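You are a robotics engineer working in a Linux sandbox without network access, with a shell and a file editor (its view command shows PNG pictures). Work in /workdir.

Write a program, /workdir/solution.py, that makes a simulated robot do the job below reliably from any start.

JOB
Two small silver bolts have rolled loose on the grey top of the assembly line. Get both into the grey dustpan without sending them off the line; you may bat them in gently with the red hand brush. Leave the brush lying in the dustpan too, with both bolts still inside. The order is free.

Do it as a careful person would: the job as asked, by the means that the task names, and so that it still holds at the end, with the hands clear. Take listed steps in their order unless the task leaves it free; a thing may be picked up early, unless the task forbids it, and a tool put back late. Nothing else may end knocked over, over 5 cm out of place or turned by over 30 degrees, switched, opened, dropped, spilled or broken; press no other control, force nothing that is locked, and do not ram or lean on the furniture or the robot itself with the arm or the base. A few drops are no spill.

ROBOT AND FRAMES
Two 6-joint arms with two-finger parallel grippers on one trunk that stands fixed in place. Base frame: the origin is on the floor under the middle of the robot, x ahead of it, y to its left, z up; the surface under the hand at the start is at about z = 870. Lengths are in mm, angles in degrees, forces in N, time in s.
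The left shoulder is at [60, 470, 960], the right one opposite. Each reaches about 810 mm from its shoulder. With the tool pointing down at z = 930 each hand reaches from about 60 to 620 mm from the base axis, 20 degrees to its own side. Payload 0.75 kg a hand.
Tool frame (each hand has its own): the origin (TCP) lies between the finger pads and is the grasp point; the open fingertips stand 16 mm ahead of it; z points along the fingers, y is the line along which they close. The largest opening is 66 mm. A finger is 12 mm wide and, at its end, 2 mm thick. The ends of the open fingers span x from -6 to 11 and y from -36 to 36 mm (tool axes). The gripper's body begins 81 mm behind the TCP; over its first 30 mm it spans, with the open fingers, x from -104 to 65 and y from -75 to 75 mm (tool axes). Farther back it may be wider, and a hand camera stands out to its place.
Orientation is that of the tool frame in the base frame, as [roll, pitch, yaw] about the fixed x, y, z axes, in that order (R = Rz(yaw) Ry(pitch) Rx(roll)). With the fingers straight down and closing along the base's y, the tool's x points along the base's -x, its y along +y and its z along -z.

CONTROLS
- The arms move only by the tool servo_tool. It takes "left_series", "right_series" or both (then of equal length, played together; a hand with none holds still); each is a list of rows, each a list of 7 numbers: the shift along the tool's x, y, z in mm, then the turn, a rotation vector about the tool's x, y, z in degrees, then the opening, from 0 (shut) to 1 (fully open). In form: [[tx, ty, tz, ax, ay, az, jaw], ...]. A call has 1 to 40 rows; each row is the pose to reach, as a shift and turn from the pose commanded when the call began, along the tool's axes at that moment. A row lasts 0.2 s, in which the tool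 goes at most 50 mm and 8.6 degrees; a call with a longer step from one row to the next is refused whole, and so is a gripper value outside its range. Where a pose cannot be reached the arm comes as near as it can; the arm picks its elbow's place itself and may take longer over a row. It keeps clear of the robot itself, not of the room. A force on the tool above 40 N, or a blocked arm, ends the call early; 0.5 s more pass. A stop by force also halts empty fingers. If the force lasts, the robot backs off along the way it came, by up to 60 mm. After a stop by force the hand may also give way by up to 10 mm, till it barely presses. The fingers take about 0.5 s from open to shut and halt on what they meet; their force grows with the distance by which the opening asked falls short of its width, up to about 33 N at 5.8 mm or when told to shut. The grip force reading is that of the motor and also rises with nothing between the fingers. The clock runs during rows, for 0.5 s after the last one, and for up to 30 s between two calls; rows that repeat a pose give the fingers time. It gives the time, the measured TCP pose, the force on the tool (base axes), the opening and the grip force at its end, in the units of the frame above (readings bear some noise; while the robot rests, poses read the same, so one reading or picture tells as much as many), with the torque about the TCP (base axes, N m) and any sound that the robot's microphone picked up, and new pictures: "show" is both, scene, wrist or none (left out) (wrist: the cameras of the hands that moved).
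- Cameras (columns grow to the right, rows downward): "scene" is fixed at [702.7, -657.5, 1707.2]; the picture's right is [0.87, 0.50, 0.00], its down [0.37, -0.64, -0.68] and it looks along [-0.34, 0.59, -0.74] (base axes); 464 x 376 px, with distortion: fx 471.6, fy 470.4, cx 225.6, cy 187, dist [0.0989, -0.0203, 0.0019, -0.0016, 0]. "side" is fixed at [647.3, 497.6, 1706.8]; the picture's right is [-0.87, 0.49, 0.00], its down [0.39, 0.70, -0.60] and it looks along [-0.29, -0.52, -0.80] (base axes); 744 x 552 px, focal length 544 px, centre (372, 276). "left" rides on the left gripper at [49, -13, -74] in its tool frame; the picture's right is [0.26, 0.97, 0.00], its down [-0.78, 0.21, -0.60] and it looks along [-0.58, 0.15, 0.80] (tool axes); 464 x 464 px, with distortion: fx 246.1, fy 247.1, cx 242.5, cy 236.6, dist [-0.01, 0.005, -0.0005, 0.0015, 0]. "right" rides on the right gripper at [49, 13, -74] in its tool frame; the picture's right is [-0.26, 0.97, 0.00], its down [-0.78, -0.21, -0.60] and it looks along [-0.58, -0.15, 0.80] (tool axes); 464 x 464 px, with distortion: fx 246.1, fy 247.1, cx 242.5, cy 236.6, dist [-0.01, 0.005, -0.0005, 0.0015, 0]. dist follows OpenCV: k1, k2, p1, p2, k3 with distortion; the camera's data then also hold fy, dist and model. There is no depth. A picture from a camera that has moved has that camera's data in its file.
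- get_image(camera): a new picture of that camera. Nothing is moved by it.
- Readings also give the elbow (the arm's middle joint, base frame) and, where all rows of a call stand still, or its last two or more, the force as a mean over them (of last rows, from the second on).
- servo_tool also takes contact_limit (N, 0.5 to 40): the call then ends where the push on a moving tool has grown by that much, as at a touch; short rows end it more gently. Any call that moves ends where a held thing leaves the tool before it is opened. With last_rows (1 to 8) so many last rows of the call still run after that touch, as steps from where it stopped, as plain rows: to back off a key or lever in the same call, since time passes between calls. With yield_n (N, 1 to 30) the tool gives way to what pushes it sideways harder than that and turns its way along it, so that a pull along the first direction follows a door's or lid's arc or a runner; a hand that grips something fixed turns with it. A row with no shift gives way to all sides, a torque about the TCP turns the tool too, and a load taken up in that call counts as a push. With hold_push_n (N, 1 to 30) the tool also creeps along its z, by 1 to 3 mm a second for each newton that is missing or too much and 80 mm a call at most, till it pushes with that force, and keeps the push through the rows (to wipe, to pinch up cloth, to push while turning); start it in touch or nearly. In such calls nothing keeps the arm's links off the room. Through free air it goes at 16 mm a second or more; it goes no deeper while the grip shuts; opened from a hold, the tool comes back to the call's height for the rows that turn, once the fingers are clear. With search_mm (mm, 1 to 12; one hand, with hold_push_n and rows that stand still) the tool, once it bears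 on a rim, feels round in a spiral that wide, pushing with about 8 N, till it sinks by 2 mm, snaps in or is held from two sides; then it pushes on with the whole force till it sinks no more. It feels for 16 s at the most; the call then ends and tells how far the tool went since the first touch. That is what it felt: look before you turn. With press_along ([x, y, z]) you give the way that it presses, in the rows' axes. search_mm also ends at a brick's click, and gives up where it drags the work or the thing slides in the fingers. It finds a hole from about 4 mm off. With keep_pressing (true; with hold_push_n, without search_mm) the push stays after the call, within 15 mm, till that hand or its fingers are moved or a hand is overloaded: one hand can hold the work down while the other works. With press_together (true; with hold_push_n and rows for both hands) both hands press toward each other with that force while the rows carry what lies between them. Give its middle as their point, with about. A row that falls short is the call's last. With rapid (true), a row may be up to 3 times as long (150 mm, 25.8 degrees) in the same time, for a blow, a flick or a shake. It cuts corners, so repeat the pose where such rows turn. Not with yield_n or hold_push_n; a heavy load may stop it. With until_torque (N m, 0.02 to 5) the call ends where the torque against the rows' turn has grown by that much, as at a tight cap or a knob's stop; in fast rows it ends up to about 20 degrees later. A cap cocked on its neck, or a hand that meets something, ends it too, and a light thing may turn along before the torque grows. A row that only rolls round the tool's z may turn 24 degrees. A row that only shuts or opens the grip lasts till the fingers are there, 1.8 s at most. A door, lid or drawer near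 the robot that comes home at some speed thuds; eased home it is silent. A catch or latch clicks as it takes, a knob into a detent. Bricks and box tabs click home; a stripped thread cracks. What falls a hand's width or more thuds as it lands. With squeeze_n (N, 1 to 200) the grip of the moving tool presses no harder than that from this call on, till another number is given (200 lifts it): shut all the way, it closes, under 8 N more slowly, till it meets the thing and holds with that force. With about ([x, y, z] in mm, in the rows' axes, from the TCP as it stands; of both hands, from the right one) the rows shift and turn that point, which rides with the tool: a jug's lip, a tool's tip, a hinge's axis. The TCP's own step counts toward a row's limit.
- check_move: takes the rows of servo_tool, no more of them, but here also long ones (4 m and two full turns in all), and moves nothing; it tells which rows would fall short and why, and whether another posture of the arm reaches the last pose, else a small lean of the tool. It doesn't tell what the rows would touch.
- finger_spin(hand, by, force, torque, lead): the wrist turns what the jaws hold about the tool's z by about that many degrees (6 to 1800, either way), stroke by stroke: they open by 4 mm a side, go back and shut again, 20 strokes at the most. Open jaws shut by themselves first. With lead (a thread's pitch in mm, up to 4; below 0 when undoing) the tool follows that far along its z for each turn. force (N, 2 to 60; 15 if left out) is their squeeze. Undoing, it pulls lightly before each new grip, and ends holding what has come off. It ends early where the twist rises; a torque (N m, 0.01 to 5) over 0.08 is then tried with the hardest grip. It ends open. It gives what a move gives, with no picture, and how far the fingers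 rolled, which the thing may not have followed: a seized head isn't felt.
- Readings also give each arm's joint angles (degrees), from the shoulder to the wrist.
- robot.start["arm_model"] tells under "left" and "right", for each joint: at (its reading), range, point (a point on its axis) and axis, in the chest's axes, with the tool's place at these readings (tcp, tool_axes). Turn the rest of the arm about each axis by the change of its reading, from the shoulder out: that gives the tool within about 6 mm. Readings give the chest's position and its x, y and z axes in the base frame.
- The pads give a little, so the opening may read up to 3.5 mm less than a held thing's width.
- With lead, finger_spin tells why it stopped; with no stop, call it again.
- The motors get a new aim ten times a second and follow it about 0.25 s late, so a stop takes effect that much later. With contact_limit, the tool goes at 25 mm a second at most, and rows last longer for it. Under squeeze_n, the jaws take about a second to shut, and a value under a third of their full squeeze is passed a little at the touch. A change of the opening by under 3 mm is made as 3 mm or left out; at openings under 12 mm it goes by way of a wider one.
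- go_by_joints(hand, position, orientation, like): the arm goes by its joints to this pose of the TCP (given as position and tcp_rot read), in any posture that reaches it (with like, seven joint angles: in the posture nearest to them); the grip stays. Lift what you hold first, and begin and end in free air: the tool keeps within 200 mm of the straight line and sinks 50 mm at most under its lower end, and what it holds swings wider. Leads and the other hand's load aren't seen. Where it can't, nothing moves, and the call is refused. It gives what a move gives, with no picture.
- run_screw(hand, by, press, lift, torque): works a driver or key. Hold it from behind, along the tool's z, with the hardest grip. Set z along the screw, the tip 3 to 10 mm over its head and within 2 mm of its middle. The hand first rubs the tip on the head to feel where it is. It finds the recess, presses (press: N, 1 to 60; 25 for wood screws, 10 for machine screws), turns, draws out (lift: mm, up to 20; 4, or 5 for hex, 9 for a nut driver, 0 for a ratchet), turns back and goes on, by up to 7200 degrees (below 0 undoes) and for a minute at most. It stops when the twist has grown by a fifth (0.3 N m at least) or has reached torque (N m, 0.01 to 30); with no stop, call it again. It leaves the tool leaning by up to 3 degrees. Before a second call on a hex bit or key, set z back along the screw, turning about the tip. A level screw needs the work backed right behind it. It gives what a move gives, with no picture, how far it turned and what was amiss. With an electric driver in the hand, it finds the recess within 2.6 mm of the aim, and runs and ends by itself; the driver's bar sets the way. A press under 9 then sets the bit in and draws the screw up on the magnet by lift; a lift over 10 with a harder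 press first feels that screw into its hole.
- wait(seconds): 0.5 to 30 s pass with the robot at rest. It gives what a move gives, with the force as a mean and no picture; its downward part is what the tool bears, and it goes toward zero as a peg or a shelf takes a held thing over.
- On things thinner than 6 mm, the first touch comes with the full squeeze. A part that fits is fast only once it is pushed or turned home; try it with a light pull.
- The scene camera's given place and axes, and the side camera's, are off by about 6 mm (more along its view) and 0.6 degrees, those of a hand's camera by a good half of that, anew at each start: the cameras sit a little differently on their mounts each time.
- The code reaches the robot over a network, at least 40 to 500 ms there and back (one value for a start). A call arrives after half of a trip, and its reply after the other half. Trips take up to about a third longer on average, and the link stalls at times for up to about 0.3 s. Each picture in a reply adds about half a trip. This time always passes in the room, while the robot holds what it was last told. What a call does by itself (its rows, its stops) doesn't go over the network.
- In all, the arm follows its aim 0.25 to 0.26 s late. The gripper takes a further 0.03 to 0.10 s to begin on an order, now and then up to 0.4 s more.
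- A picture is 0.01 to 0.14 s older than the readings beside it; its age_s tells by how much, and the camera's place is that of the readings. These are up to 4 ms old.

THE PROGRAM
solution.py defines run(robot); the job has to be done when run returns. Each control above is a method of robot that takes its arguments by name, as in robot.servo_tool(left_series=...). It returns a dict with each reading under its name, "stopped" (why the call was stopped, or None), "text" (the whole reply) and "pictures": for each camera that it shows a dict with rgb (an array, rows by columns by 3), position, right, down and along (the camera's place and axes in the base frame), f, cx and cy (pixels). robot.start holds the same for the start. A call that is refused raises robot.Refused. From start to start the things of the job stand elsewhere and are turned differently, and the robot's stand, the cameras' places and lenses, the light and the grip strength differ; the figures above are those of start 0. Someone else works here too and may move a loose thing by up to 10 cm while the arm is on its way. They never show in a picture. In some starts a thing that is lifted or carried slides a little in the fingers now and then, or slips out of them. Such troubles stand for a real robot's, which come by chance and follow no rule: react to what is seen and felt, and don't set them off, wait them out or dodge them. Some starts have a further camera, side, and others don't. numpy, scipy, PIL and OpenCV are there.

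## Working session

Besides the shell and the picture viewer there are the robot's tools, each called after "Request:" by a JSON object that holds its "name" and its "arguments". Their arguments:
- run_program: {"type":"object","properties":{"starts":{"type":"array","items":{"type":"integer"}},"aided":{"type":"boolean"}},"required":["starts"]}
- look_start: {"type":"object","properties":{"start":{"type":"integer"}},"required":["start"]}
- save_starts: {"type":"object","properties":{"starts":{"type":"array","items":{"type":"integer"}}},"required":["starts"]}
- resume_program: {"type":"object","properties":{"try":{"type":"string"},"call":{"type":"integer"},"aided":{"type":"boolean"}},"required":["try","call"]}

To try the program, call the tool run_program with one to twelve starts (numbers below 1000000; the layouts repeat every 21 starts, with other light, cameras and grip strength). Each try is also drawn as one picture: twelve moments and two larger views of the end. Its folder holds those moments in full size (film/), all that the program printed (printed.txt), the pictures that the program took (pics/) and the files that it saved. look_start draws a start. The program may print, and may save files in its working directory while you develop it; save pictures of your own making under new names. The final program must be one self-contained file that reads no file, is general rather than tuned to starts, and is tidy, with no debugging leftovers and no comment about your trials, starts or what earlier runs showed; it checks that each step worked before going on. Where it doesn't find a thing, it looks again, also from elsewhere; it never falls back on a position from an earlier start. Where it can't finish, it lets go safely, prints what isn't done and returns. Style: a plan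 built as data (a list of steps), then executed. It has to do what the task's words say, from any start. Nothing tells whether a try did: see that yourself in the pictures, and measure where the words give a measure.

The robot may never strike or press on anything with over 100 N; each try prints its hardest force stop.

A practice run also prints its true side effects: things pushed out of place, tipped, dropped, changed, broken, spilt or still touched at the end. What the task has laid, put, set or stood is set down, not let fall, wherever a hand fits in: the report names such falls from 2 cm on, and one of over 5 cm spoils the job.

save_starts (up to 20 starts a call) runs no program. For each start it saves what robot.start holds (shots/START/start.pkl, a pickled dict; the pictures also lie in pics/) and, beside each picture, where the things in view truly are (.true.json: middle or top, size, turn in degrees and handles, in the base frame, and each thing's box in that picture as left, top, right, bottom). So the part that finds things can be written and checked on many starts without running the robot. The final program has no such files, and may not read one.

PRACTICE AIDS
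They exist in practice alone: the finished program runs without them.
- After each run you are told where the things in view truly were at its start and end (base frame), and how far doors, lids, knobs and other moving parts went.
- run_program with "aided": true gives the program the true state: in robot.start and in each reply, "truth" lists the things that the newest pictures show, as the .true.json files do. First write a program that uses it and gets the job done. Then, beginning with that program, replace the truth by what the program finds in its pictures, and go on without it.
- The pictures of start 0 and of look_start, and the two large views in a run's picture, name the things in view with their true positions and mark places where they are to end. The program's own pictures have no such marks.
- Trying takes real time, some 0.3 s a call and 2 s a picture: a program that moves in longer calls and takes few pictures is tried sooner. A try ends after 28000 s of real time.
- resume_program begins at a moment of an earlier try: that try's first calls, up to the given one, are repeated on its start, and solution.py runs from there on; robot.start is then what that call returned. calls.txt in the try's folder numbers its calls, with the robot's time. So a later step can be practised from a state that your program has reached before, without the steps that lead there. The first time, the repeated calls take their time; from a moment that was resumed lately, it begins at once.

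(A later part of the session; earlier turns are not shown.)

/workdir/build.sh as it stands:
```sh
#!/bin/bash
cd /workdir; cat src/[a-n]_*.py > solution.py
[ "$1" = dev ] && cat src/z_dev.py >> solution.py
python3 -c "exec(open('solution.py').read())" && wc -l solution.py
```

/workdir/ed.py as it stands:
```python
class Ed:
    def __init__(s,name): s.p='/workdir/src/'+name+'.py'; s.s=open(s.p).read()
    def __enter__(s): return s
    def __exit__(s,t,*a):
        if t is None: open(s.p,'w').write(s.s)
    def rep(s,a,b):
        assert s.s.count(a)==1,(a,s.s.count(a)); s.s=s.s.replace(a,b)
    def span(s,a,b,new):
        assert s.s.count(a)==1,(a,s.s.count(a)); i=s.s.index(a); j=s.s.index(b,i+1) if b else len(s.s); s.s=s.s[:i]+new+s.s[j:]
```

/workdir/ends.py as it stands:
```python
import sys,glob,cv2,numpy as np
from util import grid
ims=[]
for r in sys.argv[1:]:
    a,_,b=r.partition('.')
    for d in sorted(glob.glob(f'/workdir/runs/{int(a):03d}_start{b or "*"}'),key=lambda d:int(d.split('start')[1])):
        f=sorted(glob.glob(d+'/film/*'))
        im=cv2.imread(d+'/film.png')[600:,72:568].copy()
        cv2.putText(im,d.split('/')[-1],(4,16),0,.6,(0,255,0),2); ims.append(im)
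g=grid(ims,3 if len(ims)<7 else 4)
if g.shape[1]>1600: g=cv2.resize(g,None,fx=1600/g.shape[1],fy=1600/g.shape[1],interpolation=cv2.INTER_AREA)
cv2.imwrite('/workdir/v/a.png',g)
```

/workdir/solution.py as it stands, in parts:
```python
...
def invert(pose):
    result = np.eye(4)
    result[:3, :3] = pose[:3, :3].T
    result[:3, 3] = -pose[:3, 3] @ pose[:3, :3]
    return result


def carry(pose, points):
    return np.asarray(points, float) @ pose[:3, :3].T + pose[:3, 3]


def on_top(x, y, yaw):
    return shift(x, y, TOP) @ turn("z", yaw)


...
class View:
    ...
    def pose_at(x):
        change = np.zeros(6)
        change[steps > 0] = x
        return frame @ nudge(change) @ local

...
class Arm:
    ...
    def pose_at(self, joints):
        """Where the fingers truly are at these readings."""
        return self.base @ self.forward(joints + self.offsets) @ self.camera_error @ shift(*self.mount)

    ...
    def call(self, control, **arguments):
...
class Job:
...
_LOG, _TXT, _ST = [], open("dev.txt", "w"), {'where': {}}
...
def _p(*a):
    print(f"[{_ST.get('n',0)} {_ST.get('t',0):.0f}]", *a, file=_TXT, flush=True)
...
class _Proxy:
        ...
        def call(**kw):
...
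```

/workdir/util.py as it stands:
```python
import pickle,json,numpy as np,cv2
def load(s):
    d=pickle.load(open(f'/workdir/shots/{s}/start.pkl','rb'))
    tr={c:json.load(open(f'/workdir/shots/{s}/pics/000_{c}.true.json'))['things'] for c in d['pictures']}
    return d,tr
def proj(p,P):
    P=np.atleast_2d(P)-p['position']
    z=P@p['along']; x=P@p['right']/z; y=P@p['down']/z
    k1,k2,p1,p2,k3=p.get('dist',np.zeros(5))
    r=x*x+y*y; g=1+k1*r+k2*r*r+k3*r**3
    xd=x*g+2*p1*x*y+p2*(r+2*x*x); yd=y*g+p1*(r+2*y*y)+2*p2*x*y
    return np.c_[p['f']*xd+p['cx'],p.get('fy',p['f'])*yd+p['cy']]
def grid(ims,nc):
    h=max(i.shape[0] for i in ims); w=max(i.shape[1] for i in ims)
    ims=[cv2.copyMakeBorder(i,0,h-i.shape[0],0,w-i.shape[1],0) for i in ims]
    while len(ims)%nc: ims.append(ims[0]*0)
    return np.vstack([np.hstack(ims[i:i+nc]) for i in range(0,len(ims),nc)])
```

Request:
{"name": "run_program", "arguments": {"starts": [27,38,34,29,23,26,21,30,24,28,39,19], "aided": true}}

```text
start 27: the program ran to its end; ended at 369 s after 170 calls; force stops 3, the hardest at 40 N; side effects: none; picture: runs/014_start27/film.png
truly, at the start (base frame, mm): terminal bolt middle [611.0, 215.0, 875.0], turned -136.0 degrees; dustpan middle [602.0, 50.0, 902.0], turned 0.0 degrees; terminal bolt middle [732.0, 239.0, 875.0], turned -147.0 degrees; hand brush middle [727.0, -170.0, 909.0], turned 158.0 degrees
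truly, at the end (base frame, mm): terminal bolt middle [634.0, 133.0, 879.0], turned 172.0 degrees; dustpan middle [613.0, 59.0, 902.0], turned -2.0 degrees; terminal bolt middle [643.0, 90.0, 879.0], turned 163.0 degrees; hand brush middle [711.0, 33.0, 892.0], turned -164.0 degrees; wired breaker chassis middle [486.0, -636.0, 915.0], turned -89.0 degrees; wired breaker chassis middle [488.0, -756.0, 915.0], turned -89.0 degrees
Setback in 'lay the brush in the dustpan': the brush cannot be brought to the pan
Both bolts and the brush lie in the dustpan.
pics 29 cpu 47

start 38: the program ran to its end; ended at 352 s after 156 calls; force stops 4, the hardest at 40 N; side effects: none; picture: runs/014_start38/film.png
truly, at the start (base frame, mm): terminal bolt middle [687.0, 250.0, 875.0], turned -11.0 degrees; dustpan middle [628.0, -18.0, 902.0], turned 161.0 degrees; terminal bolt middle [760.0, 189.0, 875.0], turned -101.0 degrees; hand brush middle [554.0, -306.0, 909.0], turned 165.0 degrees
truly, at the end (base frame, mm): terminal bolt middle [596.0, 46.0, 879.0], turned -38.0 degrees; dustpan middle [628.0, -18.0, 902.0], turned 161.0 degrees; terminal bolt middle [572.0, -81.0, 879.0], turned -149.0 degrees; hand brush middle [614.0, 0.0, 912.0], turned -150.0 degrees; wired breaker chassis middle [436.0, -686.0, 915.0], turned -89.0 degrees; wired breaker chassis middle [614.0, -568.0, 915.0], turned -91.0 degrees
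Setback in 'put the other bolt in the dustpan': the left arm stopped in row 8 (left hand): the force on the tool passed its limit at 40 N (the readings are from after the stop); the commanded pose is now the measured one
Both bolts and the brush lie in the dustpan.
pics 25 cpu 25

start 34: the program ran to its end; ended at 296 s after 135 calls; force stops 0; side effects: none; picture: runs/014_start34/film.png
truly, at the start (base frame, mm): terminal bolt middle [446.0, 206.0, 875.0], turned -53.0 degrees; dustpan middle [523.0, -10.0, 902.0], turned -27.0 degrees; terminal bolt middle [731.0, 302.0, 875.0], turned -88.0 degrees; hand brush middle [542.0, -260.0, 909.0], turned 1.0 degrees
truly, at the end (base frame, mm): terminal bolt middle [577.0, 32.0, 879.0], turned -27.0 degrees; dustpan middle [522.0, -9.0, 902.0], turned -27.0 degrees; terminal bolt middle [551.0, 10.0, 879.0], turned -123.0 degrees; hand brush middle [513.0, -72.0, 912.0], turned 21.0 degrees; wired breaker chassis middle [386.0, -636.0, 915.0], turned -89.0 degrees; wired breaker chassis middle [564.0, -518.0, 915.0], turned -91.0 degrees; wired breaker chassis middle [388.0, -756.0, 915.0], turned -89.0 degrees; wired breaker chassis middle [568.0, -636.0, 915.0], turned -91.0 degrees
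Both bolts and the brush lie in the dustpan.
pics 26 cpu 37

start 29: the program ran to its end; ended at 316 s after 144 calls; force stops 1, the hardest at 40 N; side effects: none; picture: runs/014_start29/film.png
truly, at the start (base frame, mm): terminal bolt middle [541.0, 199.0, 875.0], turned -31.0 degrees; dustpan middle [552.0, 50.0, 902.0], turned 0.0 degrees; terminal bolt middle [614.0, 202.0, 875.0], turned -56.0 degrees; hand brush middle [646.0, -208.0, 909.0], turned 22.0 degrees
truly, at the end (base frame, mm): terminal bolt middle [573.0, 80.0, 879.0], turned 175.0 degrees; dustpan middle [552.0, 50.0, 902.0], turned 0.0 degrees; terminal bolt middle [574.0, 124.0, 879.0], turned 7.0 degrees; hand brush middle [582.0, -10.0, 912.0], turned 59.0 degrees; wired breaker chassis middle [436.0, -637.0, 915.0], turned -89.0 degrees; wired breaker chassis middle [614.0, -518.0, 915.0], turned -91.0 degrees; wired breaker chassis middle [437.0, -756.0, 915.0], turned -89.0 degrees; wired breaker chassis middle [618.0, -636.0, 915.0], turned -92.0 degrees
Both bolts and the brush lie in the dustpan.
pics 24 cpu 39

start 23: the program ran to its end; ended at 268 s after 127 calls; force stops 0; side effects: none; picture: runs/014_start23/film.png
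truly, at the start (base frame, mm): terminal bolt middle [628.0, 144.0, 875.0], turned -4.0 degrees; dustpan middle [524.0, -30.0, 902.0], turned 5.0 degrees; terminal bolt middle [690.0, 320.0, 875.0], turned 86.0 degrees; hand brush middle [638.0, -286.0, 909.0], turned 155.0 degrees
truly, at the end (base frame, mm): terminal bolt middle [542.0, 64.0, 879.0], turned -75.0 degrees; dustpan middle [524.0, -30.0, 902.0], turned 5.0 degrees; terminal bolt middle [572.0, 28.0, 879.0], turned 111.0 degrees; hand brush middle [579.0, 17.0, 899.0], turned -118.0 degrees; wired breaker chassis middle [436.0, -686.0, 915.0], turned -89.0 degrees; wired breaker chassis middle [614.0, -568.0, 915.0], turned -91.0 degrees
Both bolts and the brush lie in the dustpan.
pics 24 cpu 33

start 26: the program ran to its end; ended at 282 s after 118 calls; force stops 0; side effects: none; picture: runs/014_start26/film.png
truly, at the start (base frame, mm): terminal bolt middle [453.0, 274.0, 875.0], turned 2.0 degrees; dustpan middle [452.0, 100.0, 902.0], turned 0.0 degrees; terminal bolt middle [528.0, 273.0, 875.0], turned -103.0 degrees; hand brush middle [456.0, -169.0, 909.0], turned 128.0 degrees
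truly, at the end (base frame, mm): terminal bolt middle [462.0, 116.0, 879.0], turned -14.0 degrees; dustpan middle [452.0, 102.0, 902.0], turned 0.0 degrees; terminal bolt middle [478.0, 158.0, 879.0], turned -37.0 degrees; hand brush middle [516.0, 128.0, 895.0], turned -127.0 degrees; wired breaker chassis middle [336.0, -586.0, 915.0], turned -89.0 degrees; wired breaker chassis middle [514.0, -468.0, 915.0], turned -91.0 degrees; wired breaker chassis middle [338.0, -706.0, 915.0], turned -89.0 degrees; wired breaker chassis middle [518.0, -586.0, 915.0], turned -91.0 degrees; wired breaker chassis middle [515.0, -703.0, 915.0], turned -89.0 degrees
Both bolts and the brush lie in the dustpan.
pics 25 cpu 46

start 21: the program ran to its end; ended at 271 s after 129 calls; force stops 1, the hardest at 40 N; side effects: none; picture: runs/014_start21/film.png
truly, at the start (base frame, mm): terminal bolt middle [554.0, 283.0, 875.0], turned 167.0 degrees; dustpan middle [560.0, -15.0, 902.0], turned 85.0 degrees; terminal bolt middle [525.0, 203.0, 875.0], turned -139.0 degrees; hand brush middle [403.0, -360.0, 909.0], turned 47.0 degrees
truly, at the end (base frame, mm): terminal bolt middle [582.0, -11.0, 879.0], turned 132.0 degrees; dustpan middle [560.0, -14.0, 902.0], turned 85.0 degrees; terminal bolt middle [484.0, 62.0, 879.0], turned 175.0 degrees; hand brush middle [501.0, 4.0, 912.0], turned 37.0 degrees; wired breaker chassis middle [336.0, -686.0, 915.0], turned -89.0 degrees; wired breaker chassis middle [514.0, -568.0, 915.0], turned -91.0 degrees; wired breaker chassis middle [518.0, -686.0, 915.0], turned -91.0 degrees; wired breaker chassis middle [338.0, -806.0, 915.0], turned -89.0 degrees
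Both bolts and the brush lie in the dustpan.
pics 25 cpu 33

start 30: the program ran to its end; ended at 298 s after 126 calls; force stops 0; side effects: none; picture: runs/014_start30/film.png
truly, at the start (base frame, mm): terminal bolt middle [571.0, 308.0, 875.0], turned 143.0 degrees; dustpan middle [609.0, 52.0, 902.0], turned 164.0 degrees; terminal bolt middle [662.0, 298.0, 875.0], turned -18.0 degrees; hand brush middle [518.0, -289.0, 909.0], turned 16.0 degrees
truly, at the end (base frame, mm): terminal bolt middle [599.0, 39.0, 879.0], turned 130.0 degrees; dustpan middle [610.0, 54.0, 902.0], turned 164.0 degrees; terminal bolt middle [561.0, -9.0, 879.0], turned -47.0 degrees; hand brush middle [532.0, 47.0, 913.0], turned 44.0 degrees; wired breaker chassis middle [436.0, -687.0, 915.0], turned -89.0 degrees; wired breaker chassis middle [614.0, -568.0, 915.0], turned -91.0 degrees
Both bolts and the brush lie in the dustpan.
pics 25 cpu 30

start 24: the program ran to its end; ended at 408 s after 175 calls; force stops 0; side effects: none; picture: runs/014_start24/film.png
truly, at the start (base frame, mm): terminal bolt middle [508.0, 264.0, 875.0], turned -87.0 degrees; dustpan middle [520.0, -10.0, 902.0], turned -2.0 degrees; terminal bolt middle [642.0, 301.0, 875.0], turned -6.0 degrees; hand brush middle [737.0, -258.0, 909.0], turned -153.0 degrees
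truly, at the end (base frame, mm): terminal bolt middle [582.0, 68.0, 879.0], turned -71.0 degrees; dustpan middle [520.0, -10.0, 902.0], turned -2.0 degrees; terminal bolt middle [531.0, 58.0, 879.0], turned 6.0 degrees; hand brush middle [569.0, 18.0, 913.0], turned -110.0 degrees; wired breaker chassis middle [486.0, -687.0, 915.0], turned -89.0 degrees
Setback in 'find the dustpan with the right hand': the dustpan was not found
Setback in 'find the dustpan with the right hand': the dustpan was not found
Setback in 'find the dustpan with the right hand': the dustpan was not found
Both bolts and the brush lie in the dustpan.
pics 37 cpu 67

start 28: the program ran to its end; ended at 294 s after 140 calls; force stops 0; side effects: none; picture: runs/014_start28/film.png
truly, at the start (base frame, mm): terminal bolt middle [575.0, 228.0, 875.0], turned 26.0 degrees; dustpan middle [559.0, 0.0, 902.0], turned 176.0 degrees; terminal bolt middle [645.0, 290.0, 875.0], turned 55.0 degrees; hand brush middle [495.0, -335.0, 909.0], turned -90.0 degrees
truly, at the end (base frame, mm): terminal bolt middle [537.0, 73.0, 879.0], turned -12.0 degrees; dustpan middle [559.0, 0.0, 902.0], turned 176.0 degrees; terminal bolt middle [558.0, -51.0, 879.0], turned -49.0 degrees; hand brush middle [546.0, 23.0, 912.0], turned -135.0 degrees; wired breaker chassis middle [386.0, -736.0, 915.0], turned -89.0 degrees; wired breaker chassis middle [564.0, -618.0, 915.0], turned -91.0 degrees
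Both bolts and the brush lie in the dustpan.
pics 25 cpu 21

start 39: the program ran to its end; ended at 337 s after 153 calls; force stops 4, the hardest at 40 N; side effects: none; picture: runs/014_start39/film.png
truly, at the start (base frame, mm): terminal bolt middle [330.0, 293.0, 875.0], turned -56.0 degrees; dustpan middle [564.0, 65.0, 902.0], turned -84.0 degrees; terminal bolt middle [506.0, 363.0, 875.0], turned 144.0 degrees; hand brush middle [390.0, -166.0, 909.0], turned 5.0 degrees
truly, at the end (base frame, mm): terminal bolt middle [494.0, 37.0, 879.0], turned -89.0 degrees; dustpan middle [564.0, 65.0, 902.0], turned -84.0 degrees; terminal bolt middle [599.0, 1.0, 879.0], turned 140.0 degrees; hand brush middle [501.0, -32.0, 913.0], turned 48.0 degrees; wired breaker chassis middle [336.0, -586.0, 915.0], turned -89.0 degrees; wired breaker chassis middle [514.0, -468.0, 915.0], turned -91.0 degrees; wired breaker chassis middle [338.0, -706.0, 915.0], turned -89.0 degrees; wired breaker chassis middle [518.0, -586.0, 915.0], turned -91.0 degrees; wired breaker chassis middle [515.0, -703.0, 915.0], turned -89.0 degrees
Setback in 'lay the brush in the dustpan': the right arm stopped in row 5 (right hand): the force on the tool passed its limit at 40 N (the readings are from after the stop); the commanded pose is now the measured one
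Both bolts and the brush lie in the dustpan.
pics 26 cpu 38

start 19: the program ran to its end; ended at 314 s after 135 calls; force stops 0; side effects: none; picture: runs/014_start19/film.png
truly, at the start (base frame, mm): terminal bolt middle [550.0, 173.0, 875.0], turned -20.0 degrees; dustpan middle [512.0, -40.0, 902.0], turned -4.0 degrees; terminal bolt middle [636.0, 225.0, 875.0], turned -48.0 degrees; hand brush middle [566.0, -345.0, 909.0], turned 100.0 degrees
truly, at the end (base frame, mm): terminal bolt middle [533.0, 43.0, 879.0], turned 4.0 degrees; dustpan middle [512.0, -40.0, 902.0], turned -4.0 degrees; terminal bolt middle [551.0, 15.0, 879.0], turned -23.0 degrees; hand brush middle [525.0, -86.0, 912.0], turned 43.0 degrees; wired breaker chassis middle [336.0, -687.0, 915.0], turned -89.0 degrees; wired breaker chassis middle [514.0, -568.0, 915.0], turned -91.0 degrees; wired breaker chassis middle [518.0, -686.0, 915.0], turned -92.0 degrees; wired breaker chassis middle [337.0, -806.0, 915.0], turned -89.0 degrees
Both bolts and the brush lie in the dustpan.
pics 24 cpu 31
```

```bash
cd /workdir; python3 ends.py 14; for s in 27 23 26; do echo == $s; grep -E "TRUTH (hand|dust)|SETBACK|STOP|check_grip [^l]|plan_brush|let_go" runs/014_start$s/dev.txt | tr -s ' '| cut -c1-160; done
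```

```text
== 27
[0 0] TRUTH dustpan [602. 50. 902.] 0
[0 0] TRUTH hand brush [ 727. -170. 909.] 158
[23 67] plan_brush cost 159 [ 627. -138. 57.] lean 44 roll 0 open 66 q [ 42. 58. 32. -40. 73. 76.] u 109 place (36,24,3 y-120)
[65 167] let_go [623. 113. 29.] lean 30 roll 0 open 28 q [-37. 56. 34. 19. 68. -37.]
[91 216] STOP stopped in row 18 (left hand): the force on the tool passed its limit at 40 N (the readings are from after the stop); the commande elbows 34.5 70.
[91 216] __init__ SETBACK the left arm stopped in row 18 (left hand): the force on the tool passed its limit at 40 N (the readings are f
[102 231] STOP stopped in row 3 (left hand): the force on the tool passed its limit at 40 N (the readings are from after the stop); the commanded elbows 34.6 70
[102 231] __init__ SETBACK the left arm stopped in row 3 (left hand): the force on the tool passed its limit at 40 N (the readings are fr
[105 235] let_go [630. 73. 31.] lean 35 roll 0 open 22 q [-37. 57. 34. 13. 59. -20.]
[114 253] plan_brush cost 171 [ 641. -144. 57.] lean 48 roll 10 open 66 q [ 40. 51. 47. -43. 58. 88.] u 94 place (48,12,3 y-132)
[126 274] check_grip [ 0.2 -0. 13.7 -0. 4.9 0. ] match 0.90
[131 288] TRUTH dustpan [612. 58. 902.] -2
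[131 288] TRUTH hand brush [651. 58. 928.] -127
[132 288] check_grip [ 2.7 -0. -3.1 0. 17.2 0. ] match 0.90
[134 295] STOP stopped in row 5 (right hand): the force on the tool passed its limit at 40 N (the readings are from after the stop); the commande elbows 81.8 36
[134 295] __init__ SETBACK the right arm stopped in row 5 (right hand): the force on the tool passed its limit at 40 N (the readings are 
[147 317] let_go [627. -10. 64.] lean 55 roll 10 open 66 q [38. 51. 49. 9. 24. 9.]
[151 322] TRUTH hand brush [711. 33. 892.] -164
[159 340] plan_brush cost inf 
[159 340] __init__ SETBACK the brush cannot be brought to the pan
== 23
[0 0] TRUTH dustpan [524. -30. 902.] 5
[0 0] TRUTH hand brush [ 638. -286. 909.] 155
[17 39] plan_brush cost 60 [ 617. -286. 57.] lean 35 roll 0 open 66 q [ 28. 35. 70. -33. 59. 75.] u 33 place (36,24,3 y-120)
[54 131] let_go [575. 29. 27.] lean 30 roll 0 open 22 q [-35. 56. 37. -19. 63. 36.]
[87 186] let_go [550. 51. 30.] lean 24 roll 0 open 22 q [-36. 49. 47. -15. 64. 34.]
[94 200] plan_brush cost 65 [ 619. -285. 57.] lean 35 roll 0 open 66 q [ 28. 36. 69. -32. 60. 74.] u 33 place (48,12,3 y-132)
[102 213] TRUTH hand brush [ 637. -284. 919.] 155
[102 213] check_grip [ 2. -0. 5. 0. 0.2 0. ] match 0.98
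[112 234] TRUTH hand brush [599. -18. 960.] -126
[113 234] check_grip [ 0.9 -0. 8.8 0. 0.4 0. ] match 0.98
[121 249] let_go [597. -45. 68.] lean 35 roll 0 open 66 q [ 36. 51. 39. 11. 57. -13.]
[125 256] TRUTH hand brush [579. 17. 899.] -118
== 26
[0 0] TRUTH dustpan [452. 100. 902.] 0
[0 0] TRUTH hand brush [ 456. -169. 909.] 128
[23 57] plan_brush cost 77 [ 427. -126. 57.] lean 40 roll 0 open 66 q [ 58. 39. 64. -39. 92. 117.] u 63 place (36,24,3 y-120)
[54 138] let_go [488. 156. 21.] lean 0 roll 0 open 28 q [-38. 37. 67. 3. 75. -4.]
[77 182] let_go [475. 110. 21.] lean 0 roll 0 open 23 q [-43. 42. 59. 3. 78. -33.]
[82 196] plan_brush cost 77 [ 427. -125. 57.] lean 40 roll 0 open 66 q [ 58. 39. 64. -39. 92. 117.] u 63 place (36,24,3 y-120)
[90 212] TRUTH hand brush [ 455. -170. 924.] 129
[90 212] check_grip [ 1. -0. 8.1 -0. 0.7 -0. ] match 0.98
[98 235] TRUTH hand brush [516. 111. 952.] -120
[99 235] check_grip [ 7. -0. 7.9 -0. 0.9 -0. ] match 0.99
[110 256] let_go [505. 69. 70.] lean 40 roll -0 open 66 q [50. 53. 37. 7. 53. -9.]
[116 266] TRUTH hand brush [516. 128. 895.] -127
```

View /workdir/v/a.png

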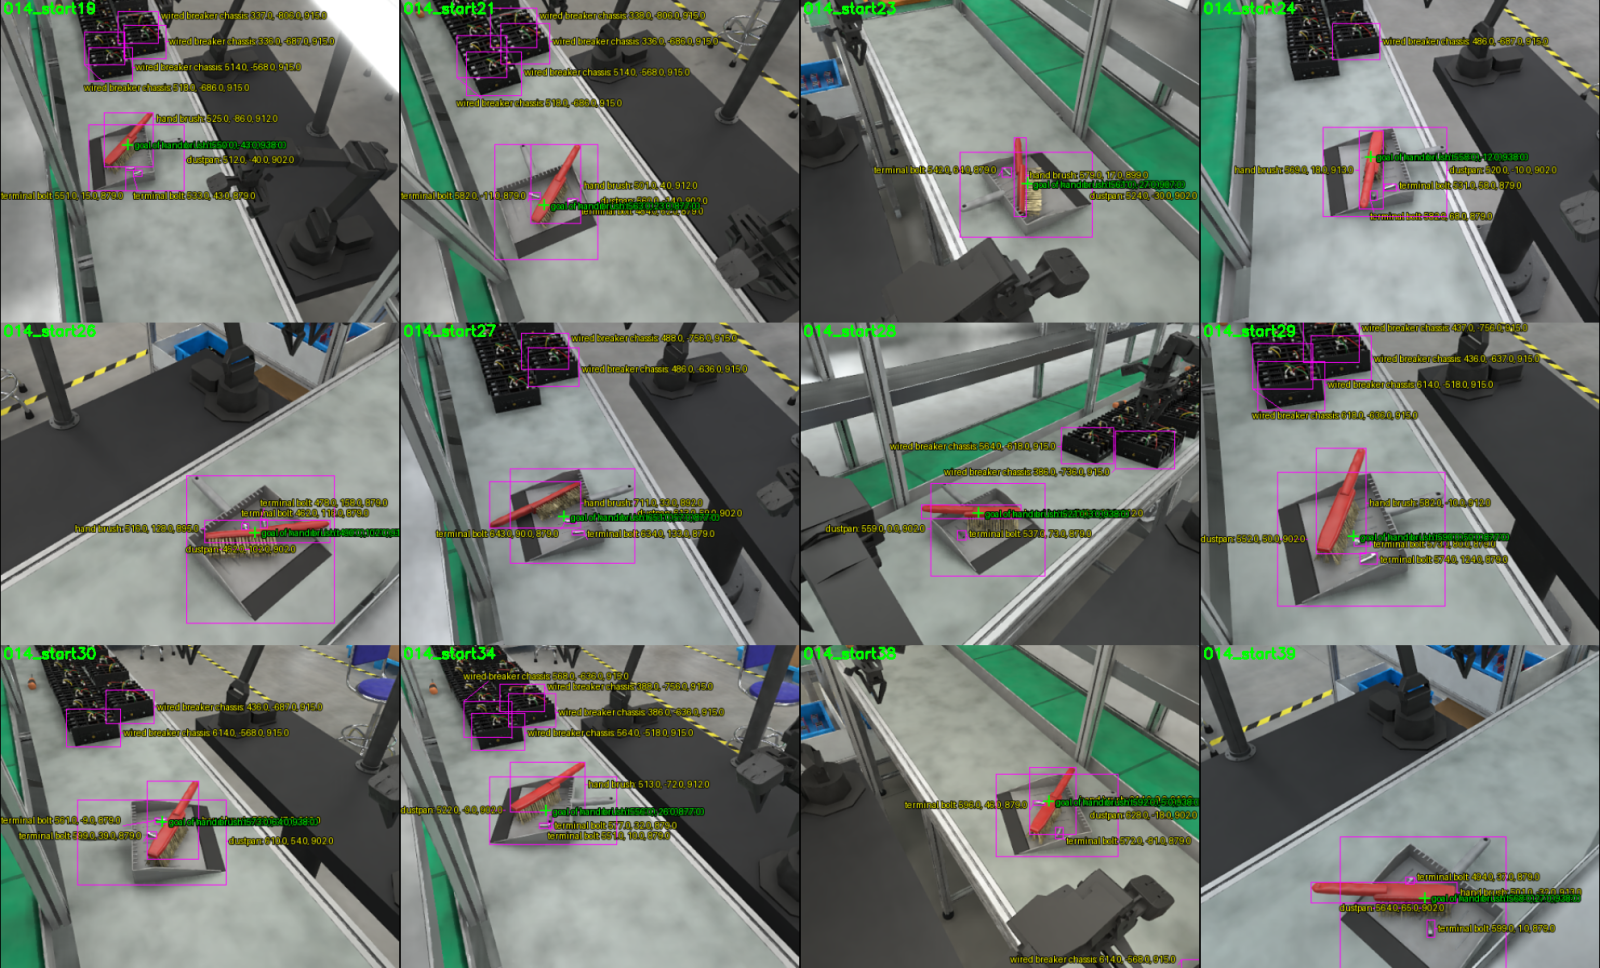

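```bash
cd /workdir; cat > e53.py <<'E'
from ed import Ed
with Ed('z_dev') as e:
    e.rep('''        def call(**kw):
''','''        def call(**kw):
            watch = name == 'servo_tool' and _ST.get('watch') and _WATCH and s.start.get('truth') is not None
            if watch: kw['show'] = 'both'
''')
    e.rep('''            if r.get('stopped'): _p(''','''            if watch:
                job = _ST['job']; a = job.right; side = 'right'; q = np.delete(r['right_joint angles'], 2); T = a.pose_at(q)
                for t in r['truth']:
                    if t['name'] == 'hand brush':
                        B = on_top(*t['centre'][:2], t['yaw'])
                        _p('WATCH', np.round(t['centre']), t['yaw'], 'tilt', t.get('tilt'), 'hand in brush', carry(invert(B), T[:3, 3]), 'roll', round(np.degrees(np.arcsin(T[2, 1])), 1), 'w', r['right_grip_width'], 'F', r['right_force'])
            if r.get('stopped'): _p(''')
    e.rep('''_G = globals()
''','''_G = globals()
_WATCH = False
_stow = Job.stow_brush
def _stow2(j):
    _ST['watch'] = True
    try: _stow(j)
    finally: _ST['watch'] = False
Job.stow_brush = _stow2
''')
E
python3 e53.py; ./build.sh dev; sed -i 's/^_WATCH = False/_WATCH = True/' solution.py
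```

```text
1594 solution.py
```

Request:
{"name": "run_program", "arguments": {"starts": [23,26,27], "aided": true}}

```text
start 23: the program ran to its end; ended at 284 s after 134 calls; force stops 0; side effects: none; picture: runs/015_start23/film.png
truly, at the start (base frame, mm): terminal bolt middle [628.0, 144.0, 875.0], turned -4.0 degrees; dustpan middle [524.0, -30.0, 902.0], turned 5.0 degrees; terminal bolt middle [690.0, 320.0, 875.0], turned 86.0 degrees; hand brush middle [638.0, -286.0, 909.0], turned 155.0 degrees
truly, at the end (base frame, mm): terminal bolt middle [603.0, 51.0, 879.0], turned -39.0 degrees; dustpan middle [524.0, -30.0, 902.0], turned 5.0 degrees; terminal bolt middle [555.0, 47.0, 879.0], turned 126.0 degrees; hand brush middle [612.0, -10.0, 892.0], turned -138.0 degrees; wired breaker chassis middle [436.0, -686.0, 915.0], turned -89.0 degrees; wired breaker chassis middle [614.0, -568.0, 915.0], turned -91.0 degrees
Both bolts and the brush lie in the dustpan.
pics 24 cpu 32

start 26: the program ran to its end; ended at 293 s after 120 calls; force stops 0; side effects: none; picture: runs/015_start26/film.png
truly, at the start (base frame, mm): terminal bolt middle [453.0, 274.0, 875.0], turned 2.0 degrees; dustpan middle [452.0, 100.0, 902.0], turned 0.0 degrees; terminal bolt middle [528.0, 273.0, 875.0], turned -103.0 degrees; hand brush middle [456.0, -169.0, 909.0], turned 128.0 degrees
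truly, at the end (base frame, mm): terminal bolt middle [510.0, 165.0, 879.0], turned -74.0 degrees; dustpan middle [452.0, 100.0, 902.0], turned 0.0 degrees; terminal bolt middle [475.0, 138.0, 879.0], turned -37.0 degrees; hand brush middle [549.0, 115.0, 913.0], turned -133.0 degrees; wired breaker chassis middle [336.0, -586.0, 915.0], turned -89.0 degrees; wired breaker chassis middle [514.0, -468.0, 915.0], turned -91.0 degrees; wired breaker chassis middle [338.0, -706.0, 915.0], turned -89.0 degrees; wired breaker chassis middle [518.0, -586.0, 915.0], turned -91.0 degrees; wired breaker chassis middle [515.0, -703.0, 915.0], turned -89.0 degrees
Both bolts and the brush lie in the dustpan.
pics 25 cpu 47

start 27: the program ran to its end; ended at 480 s after 240 calls; force stops 9, the hardest at 40 N; side effects: none; picture: runs/015_start27/film.png
truly, at the start (base frame, mm): terminal bolt middle [611.0, 215.0, 875.0], turned -136.0 degrees; dustpan middle [602.0, 50.0, 902.0], turned 0.0 degrees; terminal bolt middle [732.0, 239.0, 875.0], turned -147.0 degrees; hand brush middle [727.0, -170.0, 909.0], turned 158.0 degrees
truly, at the end (base frame, mm): terminal bolt middle [640.0, 121.0, 879.0], turned -177.0 degrees; dustpan middle [602.0, 50.0, 902.0], turned 0.0 degrees; terminal bolt middle [632.0, 73.0, 879.0], turned 142.0 degrees; hand brush middle [678.0, 45.0, 913.0], turned -130.0 degrees; wired breaker chassis middle [486.0, -636.0, 915.0], turned -89.0 degrees; wired breaker chassis middle [488.0, -756.0, 915.0], turned -89.0 degrees
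Setback in 'put one bolt in the dustpan': the fingers missed the bolt
Setback in 'put the other bolt in the dustpan': the fingers missed the bolt
Setback in 'lay the brush in the dustpan': the right arm stopped in row 5 (right hand): the force on the tool passed its limit at 40 N (the readings are from after the stop); the commanded pose is now the measured one
Setback in 'lay the brush in the dustpan': the right arm stopped in row 5 (right hand): the force on the tool passed its limit at 40 N (the readings are from after the stop); the commanded pose is now the measured one
Both bolts and the brush lie in the dustpan.
pics 34 cpu 44
```

```bash
cd /workdir; for s in 23 26; do echo == $s; awk '/plan_brush/{n++} n>=2' runs/015_start$s/dev.txt | grep -E "WATCH|move r|grip |STOP" | tr -s ' ' | cut -c1-135 | head -62; done
```

```text
== 23
[99 210] WATCH [ 638. -286. 909.] 155.0 tilt 0 hand in brush [ 95.6 4.1 127.4] roll 0.2 w 66.0 F [1.1, 0.8, 6.2]
[99 210] move r to [ 549. -249. 127.] err [ 0.6 -0.2 0.2] rot 0.3 w 66.0 el 79.4 F 6
[101 212] WATCH [ 638. -286. 909.] 155.0 tilt 0 hand in brush [ 57.2 0.7 107.3] roll 0.2 w 66.0 F [-15.2, -8.8, -1.5]
[101 212] move r to [ 586. -263. 107.] err [-0.3 0.7 0.1] rot 0.6 w 66.0 el 74.6 F 18
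[102 214] WATCH [ 638. -286. 909.] 155.0 tilt 0 hand in brush [55. 1.2 85.7] roll 0.2 w 66.0 F [1.0, 0.5, 6.5]
[102 214] move r to [ 586. -263. 85.] err [ 1.5 -0.7 0.4] rot 0.4 w 66.0 el 77.1 F 7
[103 216] WATCH [ 638. -286. 909.] 155.0 tilt 0 hand in brush [56.3 0.1 57.6] roll 0.3 w 66.0 F [2.0, 0.9, 6.0]
[103 216] move r to [ 586. -263. 57.] err [0.8 0.8 0.4] rot 0.3 w 66.0 el 79.8 F 6
[104 217] WATCH [ 639. -284. 909.] 155.0 tilt 0 hand in brush [56.1 1.8 56.9] roll 0.4 w 35.6 F [5.0, 3.3, 7.4]
[104 217] grip r 0 -> 35.6 z 56.9 F 10
[105 219] WATCH [ 636. -282. 919.] 155.0 tilt 1 hand in brush [55.6 1.4 68.1] roll -0.7 w 35.6 F [4.5, 1.6, -11.3]
[105 219] move r to [ 587. -262. 82.] err [ -2.4 2.1 -13.8] rot 1.5 w 35.6 el 77.7 F 12
[106 219] look #20 right check_grip lean 39
[106 219] check_grip [ 8.3 -0. 1.6 0. -1.5 0. ] match 0.95
[107 222] WATCH [ 635. -281. 1006.] 155.0 tilt 2 hand in brush [ 55. 1.5 155.7] roll -1.3 w 35.6 F [1.8, 1.0, -11.5]
[107 222] move r to [ 585. -260. 164.] err [-0.6 0.7 -8.4] rot 1.0 w 35.6 el 65.3 F 12
[108 226] WATCH [ 632. -175. 964.] -172.0 tilt 17 hand in brush [ 49.7 6.7 130.1] roll -2.3 w 35.6 F [-11.1, -6.1, -2.7]
[109 229] WATCH [ 609. -135. 1029.] -154.0 tilt 17 hand in brush [ 51.1 9.2 196.2] roll 1.1 w 35.6 F [-4.6, -1.3, -9.6]
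[110 232] WATCH [613. -77. 968.] -136.0 tilt 16 hand in brush [ 55.6 10.2 131.4] roll 3.7 w 35.6 F [-17.1, -10.7, -4.8]
[111 235] WATCH [ 576. -41. 1047.] -117.0 tilt 9 hand in brush [ 63.2 12. 203.2] roll 3.0 w 35.6 F [1.3, 0.9, -10.4]
[112 238] WATCH [ 577. 3. 1013.] -103.0 tilt 1 hand in brush [ 67.9 8.9 160.9] roll 0.2 w 35.6 F [3.3, 2.6, 4.6]
[112 238] move r to [569. -65. 165.] err [ 1. -0.4 -4.5] rot 0.8 w 35.6 el 27.9 F 6
[113 240] WATCH [593. 12. 958.] -103.0 tilt 1 hand in brush [ 69.3 9.8 106.2] roll 0.5 w 35.6 F [-11.0, -7.1, -0.5]
[113 240] move r to [586. -55. 110.] err [ 0.7 -2.9 -4.2] rot 0.9 w 35.6 el 28.3 F 13
[114 242] WATCH [593. 12. 958.] -103.0 tilt 1 hand in brush [ 68.9 9.9 105.3] roll 0.5 w 35.6 F [-10.5, -6.3, -1.2]
[116 242] look #22 right check_grip lean 39
[116 242] check_grip [ 8.3 -0. 3.4 0. -1.2 0. ] match 0.94
[117 247] WATCH [586. 5. 981.] -103.0 tilt 1 hand in brush [ 68.5 9.9 129. ] roll 0.2 w 35.6 F [20.1, 12.4, -3.1]
[117 247] move r to [579. -63. 135.] err [ 1.5 -1.4 -6.2] rot 0.7 w 35.6 el 29.4 F 24
[118 248] WATCH [586. 7. 985.] -102.0 tilt 0 hand in brush [ 68.8 9.1 133.4] roll -0.6 w 35.6 F [17.9, 10.8, 0.4]
[119 250] WATCH [594. 14. 946.] -102.0 tilt 1 hand in brush [69.5 9. 93.5] roll 0.4 w 35.6 F [-26.8, -15.5, -4.6]
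[119 250] move r to [589. -54. 98.] err [-1.1 -1.9 -4.3] rot 0.6 w 35.6 el 30.5 F 31
[120 252] WATCH [592. 14. 948.] -102.0 tilt 1 hand in brush [69. 9.7 94.6] roll 0.3 w 35.6 F [31.6, 17.3, 1.4]
[121 253] WATCH [600. 17. 935.] -103.0 tilt 1 hand in brush [69.4 9.8 81.5] roll 0.2 w 35.6 F [-25.6, -14.9, -4.2]
[121 253] move r to [593. -52. 82.] err [ 1. -1. -0.3] rot 0.3 w 35.6 el 29.3 F 30
[122 255] WATCH [603. 19. 919.] -103.0 tilt 1 hand in brush [69.8 9.8 65.4] roll 0.1 w 35.6 F [-1.1, -1.2, 3.0]
[122 255] move r to [596. -50. 65.] err [ 1. -1.1 0.6] rot 0.4 w 35.6 el 30.5 F 3 T
[123 256] WATCH [593. 22. 913.] -103.0 tilt 11 hand in brush [69.1 19.5 65.8] roll 0.4 w 65.6 F [-28.9, -15.2, -2.4]
[123 256] grip r 66 -> 65.6 z 65.8 F 33
[124 258] WATCH [610. -7. 892.] -137.0 tilt 88 hand in brush [45.4 21.3 87.5] roll 0.5 w 65.6 F [1.1, 1.9, -8.9]
[124 258] move r to [591. -53. 91.] err [ 0. -0.8 -3.3] rot 0.6 w 65.6 el 29.5 F 9 T
[125 259] WATCH [612. -10. 892.] -138.0 tilt 90 hand in brush [ 53.4 17.3 119.2] roll -0.1 w 65.6 F [8.8, 4.2, -5.8]
[126 261] WATCH [612. -10. 892.] -138.0 tilt 90 hand in brush [ 52.2 15.6 123.1] roll 0.4 w 65.6 F [-0.4, -0.5, 3.6]
[126 261] move r to [584. -58. 118.] err [0.1 1.5 5.6] rot 0.6 w 65.6 el 28.7 F 4
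[127 263] WATCH [612. -10. 892.] -138.0 tilt 90 hand in brush [105.5 -4.3 228.6] roll 0.1 w 65.6 F [3.7, 2.3, -6.7]
[128 266] WATCH [612. -10. 892.] -138.0 tilt 90 hand in brush [ 92.9 -1.3 160.6] roll 3.0 w 65.6 F [-9.2, -6.8, 0.5]
[129 268] WATCH [612. -10. 892.] -138.0 tilt 90 hand in brush [156.5 -13.4 259.4] roll 2.1 w 65.6 F [19.3, 13.8, 7.3]
[130 270] WATCH [612. -10. 892.] -138.0 tilt 90 hand in brush [145.1 -11.3 190.9] roll 1.9 w 65.6 F [4.6, 2.7, 8.2]
[131 272] WATCH [612. -10. 892.] -138.0 tilt 90 hand in brush [172.3 -11.4 206.2] roll 0.3 w 65.6 F [19.1, 15.5, 7.4]
[131 272] move r to [ 476. -117. 206.] err [0.2 0.3 0.5] rot 0.4 w 65.6 el 57.0 F 26
[134 284] move r to [ 290. -450. 270.] err [-5.2 0.5 5.9] rot 1.7 w 65.6 el 97.1 F 13
== 26
[82 208] WATCH [ 456. -169. 909.] 128.0 tilt 0 hand in brush [ 88.5 3.7 126.2] roll -0.3 w 66.0 F [-5.6, -13.0, -1.9]
[82 208] move r to [ 399. -102. 127.] err [-0.5 0.3 -1. ] rot 0.4 w 66.0 el 52.0 F 14
[84 210] WATCH [ 456. -169. 909.] 128.0 tilt 0 hand in brush [ 53.8 -17.6 103.3] roll -0.5 w 66.0 F [4.5, 7.8, 5.2]
[84 210] move r to [ 437. -116. 107.] err [-0. 0.3 -4. ] rot 0.5 w 66.0 el 52.5 F 10
[85 212] WATCH [ 456. -169. 909.] 128.0 tilt 0 hand in brush [ 53.8 -17.3 84.7] roll 0.1 w 66.0 F [4.8, 8.1, 4.9]
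[85 212] move r to [ 437. -116. 85.] err [-0.2 0.1 -0.6] rot 0.3 w 66.0 el 56.0 F 11
[86 214] WATCH [ 456. -169. 909.] 128.0 tilt 0 hand in brush [ 53.2 -17.9 58.9] roll 0.3 w 66.0 F [2.0, 5.3, 5.7]
[86 214] move r to [ 437. -116. 57.] err [ 0.6 -0. 1.6] rot 0.6 w 66.0 el 59.3 F 8
[87 215] WATCH [ 457. -169. 909.] 128.0 tilt 1 hand in brush [ 53.8 -17.1 58. ] roll 0.3 w 35.9 F [-3.1, -3.9, 4.1]
[87 215] grip r 0 -> 35.9 z 58.0 F 6
[88 217] WATCH [ 456. -168. 925.] 128.0 tilt 2 hand in brush [ 52.8 -16.6 73. ] roll -0.9 w 35.9 F [1.9, 5.4, -9.1]
[88 217] move r to [ 437. -116. 83.] err [ -0.8 -0. -10. ] rot 1.1 w 35.9 el 56.6 F 11
[89 217] look #21 right check_grip lean 40
[89 217] check_grip [ 8.7 -0. -0.8 0. -2.4 0. ] match 0.98
[90 220] WATCH [ 444. -188. 1013.] 129.0 tilt 2 hand in brush [ 53.6 -17.1 162.5] roll -1.2 w 35.9 F [-0.2, -3.4, -11.7]
[90 220] move r to [ 423. -136. 167.] err [ 0.2 0.5 -4. ] rot 0.4 w 35.9 el 52.4 F 12
[91 222] WATCH [ 445. -180. 1008.] 131.0 tilt 4 hand in brush [ 52.4 -17. 158. ] roll -2.2 w 35.9 F [-8.4, -11.7, -5.0]
[92 225] WATCH [ 469. -128. 1030.] 153.0 tilt 12 hand in brush [ 46. -12.5 191.7] roll -2.6 w 35.9 F [10.9, 18.5, 2.2]
[93 229] WATCH [502. -43. 969.] -179.0 tilt 16 hand in brush [ 43.8 -6.7 133.1] roll -2.1 w 35.9 F [-18.1, -24.0, -11.2]
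[94 232] WATCH [ 508. 13. 1034.] -155.0 tilt 11 hand in brush [ 48.5 -0.1 194. ] roll 2.2 w 35.9 F [5.4, 9.7, -3.8]
[95 236] WATCH [ 529. 88. 1011.] -133.0 tilt 2 hand in brush [ 57. 1.6 160.2] roll 0.0 w 35.9 F [-14.1, -16.0, -6.7]
[95 236] move r to [491. 46. 166.] err [ 0.2 -0.5 -5.9] rot 0.9 w 35.9 el 31.0 F 22
[96 238] WATCH [543. 103. 954.] -133.0 tilt 2 hand in brush [ 56.5 1.9 101.6] roll 0.1 w 35.9 F [-5.0, -5.8, -3.4]
[96 238] move r to [504. 62. 111.] err [ 2. -1.4 -9.5] rot 0.8 w 35.9 el 31.6 F 8
[97 240] WATCH [543. 103. 953.] -133.0 tilt 2 hand in brush [ 57.1 1.9 101.1] roll 0.1 w 35.9 F [-9.2, -9.6, -5.1]
[99 240] look #23 right check_grip lean 39
[99 240] check_grip [ 9.8 -0. -2.1 0. -1.8 0. ] match 0.98
[100 246] WATCH [536. 93. 975.] -133.0 tilt 2 hand in brush [ 55.7 1.1 124.3] roll -0.1 w 35.9 F [7.4, 10.6, -7.4]
[101 247] WATCH [538. 95. 987.] -133.0 tilt 2 hand in brush [ 56.8 0.8 135.4] roll 0.1 w 35.9 F [4.0, 4.3, -8.3]
[101 247] move r to [499. 52. 134.] err [0.9 1.1 1.5] rot 0.3 w 35.9 el 30.9 F 10
[102 249] WATCH [537. 94. 988.] -133.0 tilt 2 hand in brush [ 56.5 1. 137. ] roll 0.1 w 35.9 F [-2.3, -2.1, -11.2]
[103 251] WATCH [544. 106. 944.] -133.0 tilt 2 hand in brush [56.5 1.3 92.9] roll 0.1 w 35.9 F [-8.3, -10.5, -0.7]
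[103 251] move r to [508. 66. 95.] err [-1.4 -2.7 -2.4] rot 0.6 w 35.9 el 31.8 F 13
[104 253] WATCH [543. 105. 950.] -133.0 tilt 2 hand in brush [56.8 1.5 98.9] roll 0.1 w 35.9 F [-0.7, -1.4, -10.0]
[105 254] WATCH [547. 111. 927.] -133.0 tilt 2 hand in brush [57. 1.1 74.8] roll 0.1 w 35.9 F [-5.8, -6.5, 1.0]
[105 254] move r to [511. 70. 79.] err [-1.7 -1.4 -4.5] rot 0.7 w 35.9 el 31.0 F 9
[106 256] WATCH [547. 110. 930.] -133.0 tilt 2 hand in brush [56.7 0.9 77.6] roll 0.0 w 35.9 F [-4.8, -7.1, -10.7]
[107 258] WATCH [550. 114. 913.] -133.0 tilt 1 hand in brush [56.8 1.2 62.2] roll 0.1 w 35.9 F [-5.6, -6.3, 1.8]
[107 258] move r to [513. 73. 62.] err [-0.7 -1.1 -0.1] rot 0.2 w 35.9 el 31.3 F 9 T
[108 259] WATCH [549. 115. 913.] -133.0 tilt 0 hand in brush [56.9 2.6 61. ] roll 0.1 w 65.8 F [-16.8, -21.7, -1.6]
[108 259] grip r 66 -> 65.8 z 61.0 F 27
[109 261] WATCH [549. 115. 913.] -133.0 tilt 0 hand in brush [62.9 3.8 97. ] roll 0.1 w 65.8 F [14.6, 17.5, -0.4]
[110 263] WATCH [549. 115. 913.] -133.0 tilt 0 hand in brush [63.2 2.2 90.4] roll -0.1 w 65.8 F [5.5, 5.3, 6.8]
[110 263] move r to [508. 67. 86.] err [-0.5 0.7 4.4] rot 0.4 w 65.8 el 31.2 F 10 T
[111 264] WATCH [549. 115. 913.] -133.0 tilt 0 hand in brush [ 72.2 3.4 124.2] roll -0.1 w 65.8 F [1.4, 0.7, -8.6]
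[112 266] WATCH [549. 115. 913.] -133.0 tilt 0 hand in brush [ 71.8 2.9 116.1] roll -0.2 w 65.8 F [-6.6, -7.8, -2.6]
[112 266] move r to [502. 61. 117.] err [-0.1 -0. -1.2] rot 0.2 w 65.8 el 32.0 F 11
[113 268] WATCH [549. 115. 913.] -133.0 tilt 0 hand in brush [111.6 3.9 212.5] roll -0.1 w 65.8 F [18.9, 24.8, 9.0]
[114 271] WATCH [549. 115. 913.] -133.0 tilt 0 hand in brush [106. 1.1 149.3] roll -0.6 w 65.8 F [4.7, 5.0, 7.3]
[115 273] WATCH [549. 115. 913.] -133.0 tilt 0 hand in brush [151. 2.2 236.7] roll -0.4 w 65.8 F [13.0, 16.2, 4.6]
[116 275] WATCH [549. 115. 913.] -133.0 tilt 0 hand in brush [148.3 -3. 171.9] roll -0.2 w 65.8 F [2.4, 4.3, 7.2]
[117 277] WATCH [549. 115. 913.] -133.0 tilt 0 hand in brush [193.2 -3.1 190.2] roll -0.1 w 65.8 F [13.0, 18.7, 5.1]
[117 277] move r to [415. -24. 185.] err [ 0.3 -0.4 4.8] rot 0.6 w 65.8 el 61.6 F 23
[120 293] move r to [ 290. -450. 270.] err [-5.3 -1.3 6.1] rot 1.7 w 65.8 el 95.5 F 13
```

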